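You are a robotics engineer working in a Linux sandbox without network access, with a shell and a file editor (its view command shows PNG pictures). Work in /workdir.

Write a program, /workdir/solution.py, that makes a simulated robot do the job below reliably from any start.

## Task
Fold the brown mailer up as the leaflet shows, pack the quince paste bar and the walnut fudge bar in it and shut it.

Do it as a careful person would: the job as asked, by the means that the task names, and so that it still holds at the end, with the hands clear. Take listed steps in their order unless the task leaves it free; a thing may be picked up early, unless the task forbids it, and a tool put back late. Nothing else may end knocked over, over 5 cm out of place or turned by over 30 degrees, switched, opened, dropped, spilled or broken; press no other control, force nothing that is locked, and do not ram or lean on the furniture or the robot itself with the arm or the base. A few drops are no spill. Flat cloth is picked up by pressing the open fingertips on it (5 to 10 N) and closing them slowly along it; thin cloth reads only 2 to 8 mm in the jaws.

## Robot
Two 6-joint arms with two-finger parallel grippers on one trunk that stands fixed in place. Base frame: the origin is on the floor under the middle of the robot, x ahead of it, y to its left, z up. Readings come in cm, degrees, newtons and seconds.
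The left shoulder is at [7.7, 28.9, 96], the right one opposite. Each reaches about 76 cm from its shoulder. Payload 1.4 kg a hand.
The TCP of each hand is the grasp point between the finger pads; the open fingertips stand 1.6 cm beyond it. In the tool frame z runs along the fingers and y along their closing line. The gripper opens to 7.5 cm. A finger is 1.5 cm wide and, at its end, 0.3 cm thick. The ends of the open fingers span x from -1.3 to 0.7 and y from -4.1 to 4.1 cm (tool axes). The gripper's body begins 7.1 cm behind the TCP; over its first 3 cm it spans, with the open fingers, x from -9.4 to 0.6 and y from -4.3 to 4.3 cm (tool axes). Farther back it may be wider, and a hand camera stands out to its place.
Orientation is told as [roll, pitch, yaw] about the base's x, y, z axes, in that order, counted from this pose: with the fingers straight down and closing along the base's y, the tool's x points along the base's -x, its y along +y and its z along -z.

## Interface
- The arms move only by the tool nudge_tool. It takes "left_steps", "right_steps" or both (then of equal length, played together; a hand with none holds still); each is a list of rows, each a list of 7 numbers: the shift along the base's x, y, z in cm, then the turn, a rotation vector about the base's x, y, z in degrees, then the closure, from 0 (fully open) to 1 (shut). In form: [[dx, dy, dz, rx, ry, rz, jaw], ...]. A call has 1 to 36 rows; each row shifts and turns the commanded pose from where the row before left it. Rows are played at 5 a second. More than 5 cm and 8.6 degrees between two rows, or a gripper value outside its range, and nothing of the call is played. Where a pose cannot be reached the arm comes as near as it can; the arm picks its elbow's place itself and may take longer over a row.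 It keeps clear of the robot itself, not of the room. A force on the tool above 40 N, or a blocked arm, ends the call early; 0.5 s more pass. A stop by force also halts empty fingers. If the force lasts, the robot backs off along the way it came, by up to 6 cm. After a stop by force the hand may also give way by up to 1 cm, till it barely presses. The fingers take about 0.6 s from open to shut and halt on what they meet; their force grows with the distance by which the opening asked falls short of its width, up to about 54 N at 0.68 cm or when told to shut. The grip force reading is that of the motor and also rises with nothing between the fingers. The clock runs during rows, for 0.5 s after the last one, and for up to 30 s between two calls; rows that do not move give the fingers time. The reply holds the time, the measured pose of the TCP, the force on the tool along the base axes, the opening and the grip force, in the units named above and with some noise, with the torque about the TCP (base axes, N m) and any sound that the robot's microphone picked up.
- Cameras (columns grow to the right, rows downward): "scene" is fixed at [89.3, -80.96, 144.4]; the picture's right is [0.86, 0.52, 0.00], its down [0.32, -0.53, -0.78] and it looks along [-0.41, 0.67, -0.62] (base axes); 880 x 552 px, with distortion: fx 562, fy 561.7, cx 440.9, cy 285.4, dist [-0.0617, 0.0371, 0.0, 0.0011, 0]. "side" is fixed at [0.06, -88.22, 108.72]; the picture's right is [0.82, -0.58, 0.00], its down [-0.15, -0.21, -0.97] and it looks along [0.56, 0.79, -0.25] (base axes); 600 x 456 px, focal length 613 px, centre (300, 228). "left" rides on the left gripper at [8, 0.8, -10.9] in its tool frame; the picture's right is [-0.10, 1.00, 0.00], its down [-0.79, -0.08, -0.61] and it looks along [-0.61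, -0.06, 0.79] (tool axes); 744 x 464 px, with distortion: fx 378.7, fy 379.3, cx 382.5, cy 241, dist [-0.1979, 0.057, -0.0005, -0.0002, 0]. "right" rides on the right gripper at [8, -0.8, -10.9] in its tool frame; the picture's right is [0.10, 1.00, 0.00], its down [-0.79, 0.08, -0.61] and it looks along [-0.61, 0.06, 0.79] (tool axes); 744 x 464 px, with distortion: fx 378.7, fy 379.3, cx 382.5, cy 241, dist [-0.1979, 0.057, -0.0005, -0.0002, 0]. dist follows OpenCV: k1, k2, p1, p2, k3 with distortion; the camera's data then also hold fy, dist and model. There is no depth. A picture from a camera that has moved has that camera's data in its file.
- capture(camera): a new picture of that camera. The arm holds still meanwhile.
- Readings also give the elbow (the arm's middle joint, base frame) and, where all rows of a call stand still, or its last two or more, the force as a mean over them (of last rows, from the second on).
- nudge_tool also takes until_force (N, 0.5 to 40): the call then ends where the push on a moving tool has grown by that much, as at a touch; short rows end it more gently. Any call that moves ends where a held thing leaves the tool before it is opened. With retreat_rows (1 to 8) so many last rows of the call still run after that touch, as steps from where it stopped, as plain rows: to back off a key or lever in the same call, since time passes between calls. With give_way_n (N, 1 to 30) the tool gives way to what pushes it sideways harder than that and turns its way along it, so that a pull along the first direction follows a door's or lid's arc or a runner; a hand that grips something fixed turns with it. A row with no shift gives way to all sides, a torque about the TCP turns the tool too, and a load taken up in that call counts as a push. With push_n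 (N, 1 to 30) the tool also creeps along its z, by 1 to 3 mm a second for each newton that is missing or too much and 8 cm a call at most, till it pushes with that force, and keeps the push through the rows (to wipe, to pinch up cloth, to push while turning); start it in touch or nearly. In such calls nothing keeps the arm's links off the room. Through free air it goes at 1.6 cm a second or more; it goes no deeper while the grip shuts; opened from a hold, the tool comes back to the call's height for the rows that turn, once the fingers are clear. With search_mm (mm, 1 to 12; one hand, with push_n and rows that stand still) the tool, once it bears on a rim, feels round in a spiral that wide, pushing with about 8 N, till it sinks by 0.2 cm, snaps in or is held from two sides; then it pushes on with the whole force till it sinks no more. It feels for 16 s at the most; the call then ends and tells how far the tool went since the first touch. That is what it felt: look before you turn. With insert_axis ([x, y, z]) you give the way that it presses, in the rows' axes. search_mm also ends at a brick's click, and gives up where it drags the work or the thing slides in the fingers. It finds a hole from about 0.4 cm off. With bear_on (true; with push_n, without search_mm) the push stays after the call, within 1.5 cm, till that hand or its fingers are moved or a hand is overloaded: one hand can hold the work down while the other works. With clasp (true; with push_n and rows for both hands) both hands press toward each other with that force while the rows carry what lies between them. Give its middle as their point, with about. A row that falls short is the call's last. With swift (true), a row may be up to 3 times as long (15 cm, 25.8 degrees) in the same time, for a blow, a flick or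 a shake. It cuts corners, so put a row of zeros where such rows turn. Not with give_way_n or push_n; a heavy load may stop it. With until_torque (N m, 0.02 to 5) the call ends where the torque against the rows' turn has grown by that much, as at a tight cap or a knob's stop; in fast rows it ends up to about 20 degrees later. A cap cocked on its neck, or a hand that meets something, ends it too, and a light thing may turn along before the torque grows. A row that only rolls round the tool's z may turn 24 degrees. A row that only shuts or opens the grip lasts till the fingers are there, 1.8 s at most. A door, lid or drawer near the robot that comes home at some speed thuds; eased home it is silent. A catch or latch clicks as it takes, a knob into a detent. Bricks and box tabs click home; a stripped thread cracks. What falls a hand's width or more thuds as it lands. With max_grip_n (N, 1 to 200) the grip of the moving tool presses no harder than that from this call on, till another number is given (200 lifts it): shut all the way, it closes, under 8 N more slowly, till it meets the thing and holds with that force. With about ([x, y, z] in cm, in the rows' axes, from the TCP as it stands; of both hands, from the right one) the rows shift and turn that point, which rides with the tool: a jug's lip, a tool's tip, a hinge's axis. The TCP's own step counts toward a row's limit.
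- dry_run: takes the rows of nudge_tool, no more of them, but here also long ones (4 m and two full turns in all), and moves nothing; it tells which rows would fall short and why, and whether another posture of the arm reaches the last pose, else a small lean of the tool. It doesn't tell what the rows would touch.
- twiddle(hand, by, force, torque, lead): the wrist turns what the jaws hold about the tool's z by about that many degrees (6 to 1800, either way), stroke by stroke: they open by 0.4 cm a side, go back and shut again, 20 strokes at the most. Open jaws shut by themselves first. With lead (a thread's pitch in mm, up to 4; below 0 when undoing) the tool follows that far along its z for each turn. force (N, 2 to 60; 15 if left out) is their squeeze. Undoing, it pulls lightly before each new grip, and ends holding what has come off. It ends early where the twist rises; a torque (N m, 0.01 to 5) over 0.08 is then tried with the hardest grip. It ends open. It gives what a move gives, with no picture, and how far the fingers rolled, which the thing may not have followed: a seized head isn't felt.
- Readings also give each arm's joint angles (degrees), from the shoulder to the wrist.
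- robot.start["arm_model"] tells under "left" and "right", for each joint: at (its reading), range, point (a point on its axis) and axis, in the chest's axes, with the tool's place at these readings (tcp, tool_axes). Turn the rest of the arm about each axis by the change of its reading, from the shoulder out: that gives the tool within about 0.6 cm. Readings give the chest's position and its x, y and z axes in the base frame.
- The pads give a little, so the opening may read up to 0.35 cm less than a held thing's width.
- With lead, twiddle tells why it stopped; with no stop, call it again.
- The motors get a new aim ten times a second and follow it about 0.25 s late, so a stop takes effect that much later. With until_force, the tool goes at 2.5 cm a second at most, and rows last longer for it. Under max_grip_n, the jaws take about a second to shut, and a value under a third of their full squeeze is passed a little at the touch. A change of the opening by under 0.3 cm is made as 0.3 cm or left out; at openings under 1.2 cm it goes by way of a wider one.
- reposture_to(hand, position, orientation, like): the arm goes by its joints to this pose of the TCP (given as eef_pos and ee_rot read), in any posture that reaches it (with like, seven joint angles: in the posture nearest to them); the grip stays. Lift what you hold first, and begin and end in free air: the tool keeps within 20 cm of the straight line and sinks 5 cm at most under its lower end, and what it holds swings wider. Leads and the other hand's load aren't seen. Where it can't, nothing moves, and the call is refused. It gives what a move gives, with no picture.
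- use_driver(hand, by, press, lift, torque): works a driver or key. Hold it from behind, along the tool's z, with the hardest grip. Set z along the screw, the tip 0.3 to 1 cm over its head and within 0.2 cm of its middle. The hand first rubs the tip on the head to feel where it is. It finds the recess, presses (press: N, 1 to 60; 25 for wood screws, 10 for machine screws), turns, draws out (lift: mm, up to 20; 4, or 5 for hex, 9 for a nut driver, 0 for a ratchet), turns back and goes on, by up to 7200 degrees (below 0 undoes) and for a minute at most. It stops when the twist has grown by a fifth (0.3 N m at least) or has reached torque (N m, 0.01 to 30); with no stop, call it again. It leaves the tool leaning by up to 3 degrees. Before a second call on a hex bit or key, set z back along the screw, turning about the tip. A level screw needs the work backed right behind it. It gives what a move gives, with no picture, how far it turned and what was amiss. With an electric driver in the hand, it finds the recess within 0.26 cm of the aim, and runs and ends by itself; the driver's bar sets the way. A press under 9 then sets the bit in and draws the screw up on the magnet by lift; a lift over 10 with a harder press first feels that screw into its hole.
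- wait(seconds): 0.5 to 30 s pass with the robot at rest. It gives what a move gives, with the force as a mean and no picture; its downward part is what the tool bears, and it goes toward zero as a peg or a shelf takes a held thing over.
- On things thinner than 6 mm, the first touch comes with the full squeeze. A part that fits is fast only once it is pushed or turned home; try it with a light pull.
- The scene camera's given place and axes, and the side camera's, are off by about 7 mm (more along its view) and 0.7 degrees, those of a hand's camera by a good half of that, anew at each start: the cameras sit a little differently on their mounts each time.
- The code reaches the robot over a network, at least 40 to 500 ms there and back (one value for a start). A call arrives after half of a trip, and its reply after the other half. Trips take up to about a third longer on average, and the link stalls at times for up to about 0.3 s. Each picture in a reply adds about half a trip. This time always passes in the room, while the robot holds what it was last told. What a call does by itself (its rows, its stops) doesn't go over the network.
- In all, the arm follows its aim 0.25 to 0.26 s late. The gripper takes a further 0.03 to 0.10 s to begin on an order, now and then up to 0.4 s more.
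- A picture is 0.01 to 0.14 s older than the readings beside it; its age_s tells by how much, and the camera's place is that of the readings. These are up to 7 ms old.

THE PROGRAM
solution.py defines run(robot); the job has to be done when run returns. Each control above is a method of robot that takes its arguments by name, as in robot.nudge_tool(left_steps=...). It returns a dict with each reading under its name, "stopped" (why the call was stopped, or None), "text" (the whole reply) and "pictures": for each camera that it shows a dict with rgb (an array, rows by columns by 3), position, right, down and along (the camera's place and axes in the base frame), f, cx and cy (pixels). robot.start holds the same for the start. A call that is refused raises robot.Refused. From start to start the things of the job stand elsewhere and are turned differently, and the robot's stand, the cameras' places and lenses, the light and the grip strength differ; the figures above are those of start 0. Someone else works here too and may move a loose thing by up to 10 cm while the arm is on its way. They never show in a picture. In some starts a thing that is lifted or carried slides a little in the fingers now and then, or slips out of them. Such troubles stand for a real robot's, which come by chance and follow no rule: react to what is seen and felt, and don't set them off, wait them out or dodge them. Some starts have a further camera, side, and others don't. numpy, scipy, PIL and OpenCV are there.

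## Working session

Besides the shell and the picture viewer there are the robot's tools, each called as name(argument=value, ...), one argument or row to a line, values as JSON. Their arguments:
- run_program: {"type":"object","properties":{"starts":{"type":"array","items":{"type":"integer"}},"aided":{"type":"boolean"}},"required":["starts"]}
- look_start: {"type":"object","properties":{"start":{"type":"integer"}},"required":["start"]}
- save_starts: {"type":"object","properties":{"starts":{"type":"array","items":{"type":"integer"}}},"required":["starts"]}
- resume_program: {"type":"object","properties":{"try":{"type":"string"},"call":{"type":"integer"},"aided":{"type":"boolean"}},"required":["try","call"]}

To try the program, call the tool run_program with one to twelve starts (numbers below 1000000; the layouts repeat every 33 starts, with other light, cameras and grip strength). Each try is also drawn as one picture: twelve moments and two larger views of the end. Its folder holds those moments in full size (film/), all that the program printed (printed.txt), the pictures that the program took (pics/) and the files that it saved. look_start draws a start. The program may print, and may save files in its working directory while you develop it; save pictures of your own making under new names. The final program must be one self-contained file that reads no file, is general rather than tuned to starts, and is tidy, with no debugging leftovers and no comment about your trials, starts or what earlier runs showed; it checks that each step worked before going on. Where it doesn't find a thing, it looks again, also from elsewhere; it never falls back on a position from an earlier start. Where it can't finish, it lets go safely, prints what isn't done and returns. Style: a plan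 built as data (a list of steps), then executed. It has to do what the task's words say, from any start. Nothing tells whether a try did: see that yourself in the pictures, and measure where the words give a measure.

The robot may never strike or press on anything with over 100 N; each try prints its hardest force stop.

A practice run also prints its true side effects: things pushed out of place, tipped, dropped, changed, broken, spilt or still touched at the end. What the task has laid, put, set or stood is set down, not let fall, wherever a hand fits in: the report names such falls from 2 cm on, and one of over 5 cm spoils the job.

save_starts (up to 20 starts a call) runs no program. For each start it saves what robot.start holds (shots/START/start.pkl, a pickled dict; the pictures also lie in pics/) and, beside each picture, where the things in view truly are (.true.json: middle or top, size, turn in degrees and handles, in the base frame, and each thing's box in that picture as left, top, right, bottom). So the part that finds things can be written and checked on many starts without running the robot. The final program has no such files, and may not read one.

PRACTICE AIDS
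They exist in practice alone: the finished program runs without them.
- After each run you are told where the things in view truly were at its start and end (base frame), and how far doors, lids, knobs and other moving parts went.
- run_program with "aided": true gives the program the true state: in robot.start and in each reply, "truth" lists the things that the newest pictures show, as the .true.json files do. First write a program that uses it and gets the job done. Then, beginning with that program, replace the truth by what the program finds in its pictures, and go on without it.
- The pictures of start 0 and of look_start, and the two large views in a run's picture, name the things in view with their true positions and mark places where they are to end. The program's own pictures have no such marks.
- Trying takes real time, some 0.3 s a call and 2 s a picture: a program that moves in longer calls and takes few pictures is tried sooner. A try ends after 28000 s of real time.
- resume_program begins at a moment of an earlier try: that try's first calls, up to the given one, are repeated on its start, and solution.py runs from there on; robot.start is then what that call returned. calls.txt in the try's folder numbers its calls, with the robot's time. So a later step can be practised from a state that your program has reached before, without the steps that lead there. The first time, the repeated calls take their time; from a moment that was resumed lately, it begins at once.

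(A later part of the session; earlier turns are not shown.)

```bash
cd /workdir && ls && ls src dev && wc -l src/*.py
```

```text
__pycache__
dev
pics
runs
shots
solution.py
src
start0
view
dev:
avg.npy
clr.py
cmd.py
dry.py
e1.py
e10.py
e11.py
e2.py
e3.py
e4.py
e5.py
e6.py
e7.py
e8.py
e9.py
fit0.py
fit1.py
fit2.py
fitk.py
fr.py
geo.py
go.sh
h.py
lib0.py
mk.sh
mont.py
off.py
poses.pkl
rect.py
rect2.py
res.py
show.py
snap.py
summ.py
t1.py
t2.py
templ.py
tops.py
two.py

src:
10_base.py
20_mailer.py
30_arm.py
40_sight.py
50_body.py
60_skills.py
   79 src/10_base.py
   79 src/20_mailer.py
  128 src/30_arm.py
  249 src/40_sight.py
  140 src/50_body.py
  341 src/60_skills.py
 1016 total
```

```bash
cd /workdir && cat src/10_base.py src/20_mailer.py src/30_arm.py
```

```text
"""Fold the brown mailer, pack the two bars in it and shut it.

Lengths are in cm, angles in degrees, forces in N. The mailer's own axes are u (to its right), v (toward its lid)
and z (up from the table). A filter fits a hinged model of the mailer to its outline in the pictures and learns
the errors of the arms and cameras along with it. PLAN, at the end, lists the steps and the check on each.
"""
from dataclasses import dataclass, field, replace

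import cv2
import numpy as np
from scipy.ndimage import map_coordinates
from scipy.spatial.transform import Rotation

TABLE = 74.0
HANDS = ("left", "right")
SIDE = {"left": -1, "right": 1}
OTHER = {"left": "right", "right": "left"}
UP = np.array([0.0, 0.0, 1.0])


class Trouble(Exception):
    """A step did not go as it should."""


# ---------------------------------------------------------------- geometry

def vec(*values):
    return np.array(values, float)


def unit(vector):
    return vector / (np.linalg.norm(vector, axis=-1, keepdims=True) + 1e-12)


def sin(degrees):
    return np.sin(np.radians(degrees))


def cos(degrees):
    return np.cos(np.radians(degrees))


def turn(vector):
    return cv2.Rodrigues(np.radians(np.asarray(vector, float)))[0]


def turn_between(first, second):
    return Rotation.from_matrix(second @ first.T).as_rotvec(degrees=True)


def pose(position, axes):
    matrix = np.eye(4)
    matrix[:3, :3], matrix[:3, 3] = axes, position
    return matrix


def swing(pivot, vector):
    """The motion that turns about a point."""
    axes = turn(vector)
    return pose(pivot - axes @ pivot, axes)


def shifted(error):
    """The motion by a shift and a turn, given as six numbers."""
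    return pose(error[:3], turn(error[3:6]))


def carry(matrix, points):
    return np.asarray(points, float) @ matrix[:3, :3].T + matrix[:3, 3]


def squared(axes):
    left, _, right = np.linalg.svd(np.asarray(axes, float))
    return left @ right


def wrap(degrees):
    return (degrees + 180) % 360 - 180


# ---------------------------------------------------------------- the mailer

BOARD = 0.3
CREASE_STIFFNESS = 0.028        # N cm per degree, for each cm of crease


def both_halves(half):
    return half + [(-u, v) for u, v in reversed(half)]


@dataclass
class Panel:
    """A piece of the flat blank, hinged to its parent along u or v; `out` points away from the hinge."""
    parent: str
    hinge: float
    out: tuple
    corners: list

    def __post_init__(self):
        self.out = vec(*self.out, 0)
        self.axis = np.cross(self.out, UP)
        self.pivot = self.out * self.hinge + UP * BOARD / 2
        corners = np.array([(u, v, BOARD / 2) for u, v in self.corners])
        if np.cross(corners, np.roll(corners, -1, 0))[:, 2].sum() < 0:
            corners = corners[::-1]
        outward = corners @ self.out
        self.reach = outward.max() - self.hinge
        self.stiffness = CREASE_STIFFNESS * np.ptp(corners[outward < outward.min() + 0.01] @ self.axis)
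        rim, along = [], []
        for a, b in zip(corners, np.roll(corners, -1, 0)):
            count = max(1, round(np.linalg.norm(b - a) / 0.45))
            rim += [a + (b - a) * (i + 0.5) / count for i in range(count)]
            along += [unit(b - a)] * count
        self.rim, self.along = np.array(rim), np.array(along)


def blank():
    panels = {
        "floor": Panel(None, 0, (0, 1), both_halves([(9.32, -5.65), (9.32, 5.65)])),
        "front wall": Panel("floor", 5.65, (0, -1), both_halves(
            [(0.3, -10.75), (0.85, -11.15), (1.07, -11.78), (9, -11.78), (9, -5.65)])),
        "back wall": Panel("floor", 5.65, (0, 1), both_halves([(9, 5.65), (9, 11.76)])),
        "lid": Panel("back wall", 11.76, (0, 1), both_halves([(8.22, 11.76), (8.22, 22.7)])),
        "tuck flap": Panel("lid", 22.7, (0, 1), both_halves(
            [(7.72, 22.7), (7.72, 26.2), (7.44, 27.2), (6.7, 27.93), (5.72, 28.22)])),
    }
    ear = [(9, 5.97), (13.9, 5.97), (14.2, 6.25), (14.2, 10.03), (11.75, 11.39), (9, 11.59)]
    inner = [(16.1, 5.39), (22, 5.1), (22, 4.05), (22.27, 3.85), (22.27, 2.1), (22, 1.9)]
    wing = [(8.22, 12), (9.4, 12.36), (10.6, 13.1), (12.05, 14.72), (13.38, 16.75), (13.38, 20.3), (8.22, 22.1)]
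    for side, s in SIDE.items():
        for name, parent, hinge, corners in (
                ("front ear", "front wall", 9, [(u, -v) for u, v in ear]),
                ("back ear", "back wall", 9, ear),
                ("outer wall", "floor", 9.32, [(9.32, -5.8), (15.42, -5.8), (15.42, 5.8), (9.32, 5.8)]),
                ("wall top", f"{side} outer wall", 15.42, [(15.42, -5.42), (16.1, -5.4), (16.1, 5.4), (15.42, 5.42)]),
                ("inner wall", f"{side} wall top", 16.1, inner + [(u, -v) for u, v in reversed(inner)]),
                ("wing", "lid", 8.22, wing)):
            panels[f"{side} {name}"] = Panel(parent, hinge, (s, 0), [(s * u, v) for u, v in corners])
    return panels


PANELS = blank()
CREASES = list(PANELS)[1:]


def panel_poses(place, angles):
    """Where each panel is carried to, for the mailer at (x, y, yaw) with these crease angles."""
    poses = {"floor": pose((place[0], place[1], TABLE), turn(UP * place[2]))}
    for name, angle in zip(CREASES, angles):
        panel = PANELS[name]
        poses[name] = poses[panel.parent] @ swing(panel.pivot, panel.axis * angle)
    return poses


def hangs_on(name):
    """The creases between the floor and this panel."""
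    return [] if name == "floor" else [name] + hangs_on(PANELS[name].parent)


# ---------------------------------------------------------------- the arms

TIP = vec(0, 0, 1.6)
FULL_OPENING = 7.5
FINGERS_DOWN = np.diag([-1.0, 1.0, -1.0])
JOINTS = [0, 1, 3, 4, 5, 6]
STIFFNESS = vec(80, 80, 80, 10, 10, 10)             # N m per radian
STRENGTH = vec(11.5, 11.5, 11.5, 2.8, 2.8, 2.8)     # N m
FLEX = 0.07                                         # the links' share in a joint's give, which its reading misses
FRICTION = vec(0.25, 0.6, 0.55, 0.5, 0.35, 0.3)     # degrees by which a joint trails its command
# An arm's flaws: joint offsets, its foot's shift and turn, its camera's shift and turn.
FLAW_SPREAD = vec(1.5, 1.5, 1.5, 3, 3, 3, 1, 0.7, 0.5, 0.4, 0.4, 0.4, 0.3, 0.3, 0.3, 0.4, 0.4, 0.4)


def hand_parts(opening):
    """The hand as convex parts, each given by its corners in the tool's axes."""
    def block(xs, ys, zs):
        return np.array([(x, y, z) for x in xs for y in ys for z in zs], float)
    blade = [(0.7, 0, 1.6), (0.7, 0.3, 1.6), (-0.7, 0, 1.6), (-0.7, 0.3, 1.6), (-4.5, 0, -2), (-4.5, 1.2, -2)]
    finger = np.vstack([blade, block((0.9, -9), (0, 2.5), (-4.7, -6.5))]) + (0, opening / 2, 0)
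    return [finger, finger * (1, -1, 1), block((0.9, -9.4), (-4.5, 4.5), (-6, -9)),
            block((-1.3, -7.3), (-3, 3), (-9, -24))]


class Arm:
    """One arm: its kinematics, its last readings and its last command."""

    def __init__(self, name, start):
        model, chest = start["arm_model"][name], np.array(start["chest position"])
        self.name = name
        self.zero = np.array(model["at"])[JOINTS]
        self.limits = np.array(model["range"])[JOINTS].T
        self.points = np.array(model["point"])[JOINTS] + chest
        self.axes = unit(np.array(model["axis"])[JOINTS])
        self.tool = pose(np.array(model["tcp"]) + chest, squared(np.array(model["tool_axes"]).T))
        self.flaws, self.asked = np.zeros(len(FLAW_SPREAD)), np.array(start[f"{name}_joint angles"])[JOINTS]
        self.read(start)
        self.jaw = round(1 - self.opening / FULL_OPENING, 2)
        self.take_as_commanded()

    def read(self, reply):
        tilt = Rotation.from_euler("xyz", reply[f"{self.name}_ee_rot"], degrees=True).as_matrix()
        joints = np.array(reply[f"{self.name}_joint angles"])[JOINTS]
        self.joints = joints - FLEX * (self.asked - joints)
        self.flex = self.chain(self.joints)[0] @ np.linalg.inv(self.chain(joints)[0])
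        self.reading = self.flex @ pose(reply[f"{self.name}_eef_pos"], tilt @ FINGERS_DOWN)
        self.opening = reply[f"{self.name}_width"]
        self.force = np.array(reply[f"{self.name}_ft_force"])

    def take_as_commanded(self):
        self.command, self.goal, self.asked, self.lead = self.reading, self.joints, self.joints, np.zeros(6)
        self.aim = Aim(self.tip(), self.true_pose()[:3, :3], self.jaw)

    def chain(self, joints):
        """The tool's pose, and a point on each joint's axis with that axis."""
        motion, points, axes = np.eye(4), [], []
        for point, axis, angle in zip(self.points, self.axes, joints - self.zero):
            points.append(motion[:3, :3] @ point + motion[:3, 3])
            axes.append(motion[:3, :3] @ axis)
            motion = motion @ swing(point, axis * angle)
        return motion @ self.tool, np.array(points), np.array(axes)

    def foot(self, flaws):
        return pose(flaws[6:9], np.eye(3)) @ swing(self.points[0], flaws[9:12])

    def correction(self, joints, flaws):
        """The motion from where the tool is read to where it is."""
        return self.foot(flaws) @ self.chain(joints + flaws[:6])[0] @ np.linalg.inv(self.chain(joints)[0])

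    def true_pose(self):
        return self.correction(self.joints, self.flaws) @ self.reading

    def tip(self, at=TIP):
        return carry(self.true_pose(), at)

    def solve(self, target, joints):
        """The joint readings that bring the tool truly to a pose, and by how far they miss it."""
        target = np.linalg.inv(self.foot(self.flaws)) @ target
        for _ in range(40):
            tool, points, axes = self.chain(joints + self.flaws[:6])
            gap = np.r_[target[:3, 3] - tool[:3, 3], 20 * np.radians(turn_between(tool[:3, :3], target[:3, :3]))]
            if np.linalg.norm(gap) < 0.005:
                break
            slope = np.vstack([np.cross(axes, tool[:3, 3] - points).T, 20 * axes.T])
            step = np.degrees(np.linalg.solve(slope.T @ slope + 0.5 * np.eye(6), slope.T @ gap))
            joints = np.clip(joints + step * min(1, 20 / abs(step).max()), self.limits[0] + 1, self.limits[1] - 1)
        return joints, np.linalg.norm(gap)

    def posture(self, aim):
        """Like solve, but from the middle of the wrist's range."""
        return self.solve(aim.pose(), np.r_[self.goal[:3], 0, 90, 0])

    def command_for(self, aim):
        """The joint angles to ask for, to take the arm on to an aim: they lead it by its friction and give."""
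        goal, miss = self.solve(aim.pose(), self.goal)
        if miss > 0.5:
            raise Trouble(f"the {self.name} hand cannot reach {np.round(aim.point, 1)}")
        self.lead = np.clip(self.lead + 2 * (goal - self.goal), -FRICTION, FRICTION)
        self.goal = goal
        tool, points, axes = self.chain(goal)
        torque = np.cross(axes, carry(tool, aim.at) - points) @ aim.force / 100
        torque /= max(1, abs(torque / STRENGTH).max())
        return goal + self.lead + (1 + FLEX) * np.degrees(torque / STIFFNESS)


@dataclass
class Aim:
    """Where a point of the tool is to be, how the tool stands, the jaws' closure and the push at that point."""
    point: np.ndarray
    axes: np.ndarray
    jaw: float
    force: np.ndarray = field(default_factory=lambda: np.zeros(3))
    at: np.ndarray = field(default_factory=TIP.copy)

    def pose(self):
        return pose(self.point - self.axes @ self.at, self.axes)

    def toward(self, other, share):
        def mix(a, b):
            return a + (b - a) * share
        return Aim(mix(carry(self.pose(), other.at), other.point),
                   turn(turn_between(self.axes, other.axes) * share) @ self.axes,
                   mix(self.jaw, other.jaw), mix(self.force, other.force), other.at)

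    def moved(self, shift, force=(0, 0, 0)):
        return replace(self, point=self.point + shift, force=vec(*force))
```

```bash
cd /workdir && cat src/40_sight.py
```

```text
# ---------------------------------------------------------------- seeing

class Picture:
    """A picture with its camera's lens, the place that it was read at and the arms' readings."""

    def __init__(self, camera, shot, arms):
        self.camera, self.rgb = camera, shot["rgb"]
        self.reading = pose(shot["position"], squared(np.stack([shot["right"], shot["down"], shot["along"]], 1)))
        if camera in arms:
            self.reading = arms[camera].flex @ self.reading
        self.focal = vec(shot["f"], shot.get("fy", shot["f"]))
        self.centre = vec(shot["cx"], shot["cy"])
        self.dist = np.asarray(shot.get("dist", np.zeros(5)), float)
        self.hands = {name: (arm.joints, arm.reading, arm.opening) for name, arm in arms.items()}
        self.smooth = cv2.GaussianBlur(self.rgb.astype(np.float32), (0, 0), 0.8)
        self.place = self.reading

    def project(self, points, place=None):
        place = self.place if place is None else place
        seen = (points - place[:3, 3]) @ place[:3, :3]
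        flat = np.clip(seen[..., :2] / np.maximum(seen[..., 2:], 0.5), -3, 3)
        x, y = flat[..., 0], flat[..., 1]
        k1, k2, p1, p2 = self.dist[:4]
        r2 = np.minimum(x * x + y * y, 3)
        radial = 1 + k1 * r2 + k2 * r2 * r2
        return np.stack([x * radial + 2 * p1 * x * y + p2 * (r2 + 2 * x * x),
                         y * radial + p1 * (r2 + 2 * y * y) + 2 * p2 * x * y], -1) * self.focal + self.centre

    def blank_mask(self):
        return np.zeros(self.rgb.shape[:2], np.uint8)

    def tint(self, table):
        """Each pixel's warmth and greenness against the table's colour."""
        red, green, blue = np.moveaxis(np.log(self.smooth / table + 0.02), -1, 0)
        return red - blue, green - (red + blue) / 2


def sample(image, pixels, outside=0.0):
    return map_coordinates(image, [pixels[..., 1], pixels[..., 0]], order=1, cval=outside, output=np.float32)


def fill(mask, pixels):
    cv2.fillPoly(mask, [np.round(pixels * 4).astype(np.int32)], 1, shift=2)


class Belief:
    """What is known, and how well, of the arms' flaws, the scene camera, the mailer's place and its creases."""
    FLAWS = {"left": slice(0, 18), "right": slice(18, 36)}
    SCENE, PLACE, ANGLES, JITTER = slice(36, 42), slice(42, 45), slice(45, 61), slice(61, 67)
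    JITTER_SPREAD = vec(0.07, 0.07, 0.07, 0.12, 0.12, 0.12)

    def __init__(self, arms):
        self.arms = arms
        spread = np.r_[FLAW_SPREAD, FLAW_SPREAD, [0.8] * 6, [2, 2, 3], [0.2] * len(CREASES), self.JITTER_SPREAD]
        self.state, self.doubt = np.zeros(len(spread)), np.diag(spread ** 2)

    @property
    def place(self):
        return self.state[self.PLACE]

    def index(self, crease):
        return self.ANGLES.start + CREASES.index(crease)

    def angle(self, crease):
        return self.state[self.index(crease)]

    def spread(self, crease):
        return self.doubt[self.index(crease), self.index(crease)] ** 0.5

    def poses(self, state=None):
        state = self.state if state is None else state
        return panel_poses(state[self.PLACE], state[self.ANGLES])

    def reset(self, where, values, spread):
        """Forget some of the state and put a guess in its stead."""
        self.state[where] = values
        self.doubt[where, :] = self.doubt[:, where] = 0
        index = np.arange(len(self.state))[where]
        self.doubt[index, index] = np.square(spread)

    def guess(self, crease, angle, spread):
        self.reset(self.index(crease), angle, spread)

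    def loosen(self, shift, yaw):
        self.doubt[self.PLACE, self.PLACE] += np.diag(vec(shift, shift, yaw) ** 2)

    def camera_place(self, picture, state):
        if picture.camera not in HANDS:
            return picture.reading @ shifted(state[self.SCENE])
        flaws = state[self.FLAWS[picture.camera]]
        correction = self.arms[picture.camera].correction(picture.hands[picture.camera][0], flaws)
        return correction @ picture.reading @ shifted(flaws[12:]) @ shifted(state[self.JITTER])

    def camera_slope(self, picture, state):
        """How the camera shifts and turns with each number of the state."""
        slope, numbers = np.zeros((6, len(state))), np.arange(len(state))
        own = np.r_[numbers[self.FLAWS[picture.camera]], numbers[self.JITTER]] if picture.camera in HANDS \
            else numbers[self.SCENE]
        here = self.camera_place(picture, state)
        for i in own:
            there = self.camera_place(picture, state + 0.1 * (numbers == i))
            slope[:, i] = 10 * np.r_[there[:3, 3] - here[:3, 3], np.radians(turn_between(here[:3, :3], there[:3, :3]))]
        return slope

    def hands_mask(self, picture):
        mask = picture.blank_mask()
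        for name, (joints, reading, opening) in picture.hands.items():
            tool = self.arms[name].correction(joints, self.state[self.FLAWS[name]]) @ reading
            for part in hand_parts(opening)[:3 if name == picture.camera else 4]:
                shares = np.linspace(0, 1, 6)[:, None, None, None]
                points = carry(tool, (part[:, None] * shares + part * (1 - shares)).reshape(-1, 3))
                points = points[(points - picture.place[:3, 3]) @ picture.place[:3, 2] > 2]
                if len(points) > 2:
                    fill(mask, cv2.convexHull(picture.project(points).astype(np.float32)))
        return cv2.dilate(mask, np.ones((13, 13), np.uint8))

    def mailer_mask(self, picture, poses):
        mask = picture.blank_mask()
        for name, panel in PANELS.items():
            for face in (-1, 1):
                fill(mask, picture.project(carry(poses[name], panel.rim + UP * face * BOARD / 2)))
        return mask

    def card_map(self, picture):
        """How much each pixel looks like brown card (1) and unlike it (0); not a number where the hands hide it."""
        hidden = self.hands_mask(picture) > 0
        place = self.place
        grid = np.mgrid[-26:27:1.5, -26:27:1.5].reshape(2, -1).T + place[:2]
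        pixels = picture.project(np.c_[grid, np.full(len(grid), TABLE)])
        pixels = pixels[sample(hidden.astype(np.uint8), pixels, 1) == 0].astype(int)
        colours = picture.smooth[pixels[:, 1], pixels[:, 0]] + 1
        warmth = np.log(colours[:, 0] / colours[:, 2])
        grey = colours[(abs(warmth) < 0.27) & (colours.mean(1) > 60) & (colours.max(1) < 250)]
        table = np.median(grey / grey.mean(1, keepdims=True), 0) * 150 if len(grey) > 10 else vec(150, 150, 150)
        warmth, greenness = picture.tint(table)
        card = np.clip(warmth / 0.42, 0, 1) * np.clip((0.15 - abs(greenness)) / 0.06, 0, 1)
        return np.where(hidden, np.nan, card)

    def silhouette(self, picture, poses):
        """The mailer's edges that stand against the background: points, panels, pixels and outward normals."""
        points, owners, alongs, outs = [], [], [], []
        for name, panel in PANELS.items():
            axes = poses[name][:3, :3]
            for face in (-1, 1):
                rim = carry(poses[name], panel.rim + UP * face * BOARD / 2)
                out, sight = np.cross(panel.along, UP) @ axes.T, rim - picture.place[:3, 3]
                keep = ((sight * out).sum(1) * (sight @ axes[:, 2] * face) < 0) & (sight @ picture.place[:3, 2] > 3)
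                points.append(rim[keep])
                owners += [name] * keep.sum()
                alongs.append(panel.along[keep] @ axes.T)
                outs.append(out[keep] + axes[:, 2] * face)
        points, alongs, outs = np.vstack(points), np.vstack(alongs), np.vstack(outs)
        pixels = picture.project(points)
        normals = unit(picture.project(points + 0.05 * alongs) - pixels) @ [[0, 1], [-1, 0]]
        normals *= np.sign(((picture.project(points + 0.05 * outs) - pixels) * normals).sum(1, keepdims=True))
        mask = self.mailer_mask(picture, poses)
        free = sample(mask, pixels[:, None] + normals[:, None] * [[2.5], [4.5]], 1).max(1) < 0.5
        return points[free], np.array(owners)[free], pixels[free], normals[free]

    def edge_slopes(self, picture, state, poses, points, owners, normals):
        """By how many pixels each edge point moves outward with each number of the state."""
        pixels = picture.project(points)
        pull = np.stack([((picture.project(points + 0.01 * axis) - pixels) * normals).sum(1) * 100
                         for axis in np.eye(3)], 1)
        slopes = -np.c_[pull, np.cross(points - picture.place[:3, 3], pull)] @ self.camera_slope(picture, state)
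        slopes[:, self.PLACE] = np.c_[pull[:, :2], np.radians(np.cross(points - poses["floor"][:3, 3], pull)[:, 2])]
        for name in set(owners):
            own = owners == name
            for crease in hangs_on(name):
                pivot, axis = carry(poses[crease], PANELS[crease].pivot), poses[crease][:3, :3] @ PANELS[crease].axis
                slopes[own, self.index(crease)] = np.radians(np.cross(points[own] - pivot, pull[own]) @ axis)
        return slopes

    def fit(self, picture):
        """Fit the state to the mailer's outline. Gives it with its doubt, and per panel the edge points seen and met."""
        self.reset(self.JITTER, 0, self.JITTER_SPREAD)
        state, sure = self.state.copy(), np.linalg.inv(self.doubt)
        picture.place = self.camera_place(picture, state)
        card = self.card_map(picture)
        for reach in (48, 32, 20, 12, 8, 5, 4, 3):
            picture.place, poses = self.camera_place(picture, state), self.poses(state)
            points, owners, pixels, normals = self.silhouette(picture, poses)
            slopes = self.edge_slopes(picture, state, poses, points, owners, normals)
            leeway = np.minimum(reach, 3 + 3 * np.sqrt(((slopes @ self.doubt) * slopes).sum(1)))
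            offsets, clear, found = find_edges(card, pixels, normals, leeway)
            start = state.copy()
            for softness in np.geomspace(max(1, reach / 2), max(0.8, reach / 10), 6):
                misses = offsets - slopes @ (state - start)
                weights = found / (1 + (misses / softness) ** 2) / max(2, reach / 4) ** 2
                evidence = (slopes.T * weights) @ slopes
                state = start + np.linalg.solve(sure + evidence,
                                                slopes.T @ (weights * offsets) + sure @ (self.state - start))
        picture.place = self.camera_place(picture, state)
        met = found & (abs(misses) < 2)
        tally = {name: vec(clear[owners == name].sum(), met[owners == name].sum()) for name in PANELS}
        return state, np.linalg.inv(sure + evidence), tally

    def accept(self, state, doubt):
        self.state, self.doubt = state, (doubt + doubt.T) / 2
        for name, arm in self.arms.items():
            arm.flaws = state[self.FLAWS[name]].copy()

    def see_fingertips(self, picture):
        """Learn how a hand's camera sits on its mount from where it shows the two fingertips."""
        _, tool, opening = picture.hands[picture.camera]
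        mount = np.arange(len(self.state))[self.FLAWS[picture.camera]][12:]
        for side in (-1, 1):
            corner = carry(tool, (0.62, side * (opening / 2 + 0.1), 1.58))
            expected = picture.project(corner, picture.reading @ shifted(self.state[mount]))
            seen = find_fingertip(picture, expected)
            if seen is None:
                continue
            slopes = np.zeros((2, len(self.state)))
            for i, change in zip(mount, 0.1 * np.eye(6)):
                moved = picture.project(corner, picture.reading @ shifted(self.state[mount] + change))
                slopes[:, i] = 10 * (moved - expected)
            doubt = slopes @ self.doubt @ slopes.T + 2.5 ** 2 * np.eye(2)
            if (seen - expected) @ np.linalg.solve(doubt, seen - expected) < 12:
                gain = self.doubt @ slopes.T @ np.linalg.inv(doubt)
                self.accept(self.state + gain @ (seen - expected), self.doubt - gain @ slopes @ self.doubt)


def find_edges(card, pixels, normals, leeway):
    """Along each normal, the offset of the likeliest step from card to background; whether in view; whether found."""
    reach = int(leeway.max(initial=1)) + 5
    steps = np.arange(-reach, reach + 1)
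    line = sample(card, pixels[:, None] + steps[:, None] * normals[:, None], np.nan)
    drop = (line[:, :-6] + line[:, 1:-5] + line[:, 2:-4] - line[:, 4:-2] - line[:, 5:-1] - line[:, 6:]) / 3
    steps, rows = steps[3:-3], np.arange(len(pixels))
    clear = np.isfinite(drop[:, reach - 3])
    drop = np.nan_to_num(drop)
    best = np.argmax(drop * np.clip(1 - 0.4 * (steps / leeway[:, None]) ** 2, 0, 1), 1).clip(1, len(steps) - 2)
    before, peak, after = drop[rows, best - 1], drop[rows, best], drop[rows, best + 1]
    offsets = steps[best] + np.clip(0.5 * (before - after) / np.minimum(before - 2 * peak + after, -1e-3), -1, 1)
    return offsets, clear, (peak > 0.35) & (abs(offsets) <= leeway)


def find_fingertip(picture, expected):
    """The top of the dark finger near a pixel, or None."""
    x, y = (expected - 25).astype(int)
    patch = picture.smooth[y:y + 60, x:x + 51].max(2)
    dark, behind = np.percentile(patch[50:], 15), np.percentile(patch[:8], 20)
    _, labels = cv2.connectedComponents((patch < (dark + behind) / 2).astype(np.uint8))
    rows, columns = np.nonzero(labels == np.bincount(labels[-1][labels[-1] > 0], minlength=2).argmax())
    if behind < dark + 35 or not len(rows) or rows.min() == 0 or np.ptp(columns[rows <= rows.min() + 3]) > 12:
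        return None
    return vec(x + columns[rows <= rows.min() + 2].mean(), y + rows.min() - 0.5)
```

```bash
cd /workdir && cat src/50_body.py
```

```text
# ---------------------------------------------------------------- moving

LONGEST_LEAD = vec(4, 4, 2.5)


class Body:
    """The robot with what it believes: moves the hands to true poses and takes pictures."""

    def __init__(self, robot):
        self.robot = robot
        self.arms = {name: Arm(name, robot.start) for name in HANDS}
        self.belief = Belief(self.arms)
        self.sounds = []

    def read(self, reply):
        for arm in self.arms.values():
            arm.read(reply)
        self.sounds.append(reply.get("heard", ""))

    def wait(self, seconds):
        self.read(self.robot.wait(seconds=seconds))

    def picture(self, camera):
        return Picture(camera, self.robot.capture(camera=camera)["pictures"][camera], self.arms)

    def reaches(self, routes, margin=2):
        for hand, route in routes.items():
            arm = self.arms[hand]
            joints = arm.posture(route[0])[0]
            for aim in route:
                joints, miss = arm.solve(aim.pose(), joints)
                if miss > 0.1 or abs(joints - arm.limits).min() < margin:
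                    return False
        return True

    def travel(self, aims, pace=3.0):
        """Go straight through free air, turning the tools the way round that their wrists allow."""
        routes = {}
        for hand, aim in aims.items():
            arm = self.arms[hand]
            first, last = arm.goal, arm.posture(aim)[0]
            routes[hand] = [replace(arm.aim.toward(aim, share),
                                    axes=arm.chain(first + (last - first) * share + arm.flaws[:6])[0][:3, :3])
                            for share in (1 / 3, 2 / 3)] + [aim]
        self.move(routes, pace)

    def move(self, routes, pace=2.0, rest=0, **options):
        """Take hands through their aims in step with each other, by `pace` cm a row, and slow down at the end."""
        routes = {hand: [route] if isinstance(route, Aim) else route for hand, route in routes.items()}
        arms = [self.arms[hand] for hand in routes]
        saved = [(arm.aim, arm.goal, arm.lead) for arm in arms]
        commands, legs = [], list(zip(*routes.values()))
        try:
            for number, leg in enumerate(legs, 1):
                count = max(rows_between(arm.aim, aim, pace) for arm, aim in zip(arms, leg))
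                shares = np.arange(1, count + 1) / count
                for share in np.r_[shares[:-1], 1 - 0.25 / count, 1] if number == len(legs) else shares:
                    aims = [arm.aim.toward(aim, share) for arm, aim in zip(arms, leg)]
                    commands.append([(arm.command_for(aim), aim.jaw) for arm, aim in zip(arms, aims)])
                for arm, aim in zip(arms, leg):
                    arm.aim = aim
        except Trouble:
            for arm, state in zip(arms, saved):
                arm.aim, arm.goal, arm.lead = state
            raise
        self.play(arms, commands + commands[-1:] * rest, **options)

    def play(self, arms, commands, **options):
        """Send the hands' commands as rows, in as few calls as they fit in."""
        rows = {arm.name: [] for arm in arms}
        for command in commands:
            goals = [arm.chain(joints)[0] for arm, (joints, _) in zip(arms, command)]
            steps = [np.r_[goal[:3, 3] - arm.command[:3, 3], turn_between(arm.command[:3, :3], goal[:3, :3])]
                     for arm, goal in zip(arms, goals)]
            parts = 1 + int(max(max(np.linalg.norm(step[:3]) / 4.9, np.linalg.norm(step[3:]) / 8.4) for step in steps))
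            for arm, step, goal, (joints, jaw) in zip(arms, steps, goals, command):
                arm.command, arm.asked, arm.jaw = goal, joints, float(np.clip(jaw, 0, 1))
                rows[arm.name] += [[*(step / parts).tolist(), arm.jaw]] * parts
        for first in range(0, len(rows[arms[0].name]), 36):
            reply = self.robot.nudge_tool(**{f"{hand}_steps": own[first:first + 36] for hand, own in rows.items()},
                                          **options)
            fault = reply["stopped"] or next((f"{key}: {reply[key]}" for key in reply if "out of reach" in key), None)
            if fault:
                for arm in arms:
                    arm.asked = np.array(reply[f"{arm.name}_joint angles"])[JOINTS]
            self.read(reply)
            if fault:
                for arm in arms:
                    arm.take_as_commanded()
                if "held thing left" in fault:
                    return
                raise Trouble(f"the move was cut short ({fault})")

    def trace(self, routes, pace=0.5, rest=0):
        """Push hands from aim to aim, and after each aim make up for what they fell short of it."""
        leads = {hand: np.zeros(3) for hand in routes}
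        for aims in zip(*routes.values()):
            self.move({hand: aim.moved(leads[hand], aim.force) for hand, aim in zip(routes, aims)}, pace, rest)
            for hand, aim in zip(routes, aims):
                miss = aim.point - self.arms[hand].tip(aim.at)
                leads[hand] = np.clip(leads[hand] + 0.8 * miss, -LONGEST_LEAD, LONGEST_LEAD)

    def at(self, u, v, z):
        """A point given in the mailer's axes."""
        return carry(self.belief.poses()["floor"], (u, v, z))

    def way(self, u, v, z):
        """A direction given in the mailer's axes."""
        return turn(UP * self.belief.place[2]) @ vec(u, v, z)

    def panel(self, name, angles=()):
        """A panel's pose, with some creases at other angles than they are believed to be."""
        return panel_poses(self.belief.place, [dict(angles).get(c, self.belief.angle(c)) for c in CREASES])[name]

    def local(self, point):
        return carry(np.linalg.inv(self.belief.poses()["floor"]), point)


def rows_between(first, second, pace):
    distance = np.linalg.norm(carry(first.pose(), second.at) - second.point)
    twist = np.linalg.norm(turn_between(first.axes, second.axes))
    return int(np.ceil(max(distance / pace, twist / 7, np.linalg.norm(second.force - first.force) / 4,
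                           abs(second.jaw - first.jaw) * 3, 0.1)))


def leaning(lean, toward, camera):
    """A tool that leans from upright toward one level direction, with its camera toward another."""
    upright = np.stack([unit(camera), np.cross(-UP, unit(camera)), -UP], 1)
    return turn(np.cross(UP, unit(toward)) * lean) @ upright


def bearing(degrees):
    return vec(cos(degrees), sin(degrees), 0)


def pad(axes, toward, opening=FULL_OPENING):
    """The inner corner of the fingertip that lies toward a direction, in the tool's axes."""
    return TIP + (0, np.sign(axes[:, 1] @ toward) * opening / 2, 0)
```

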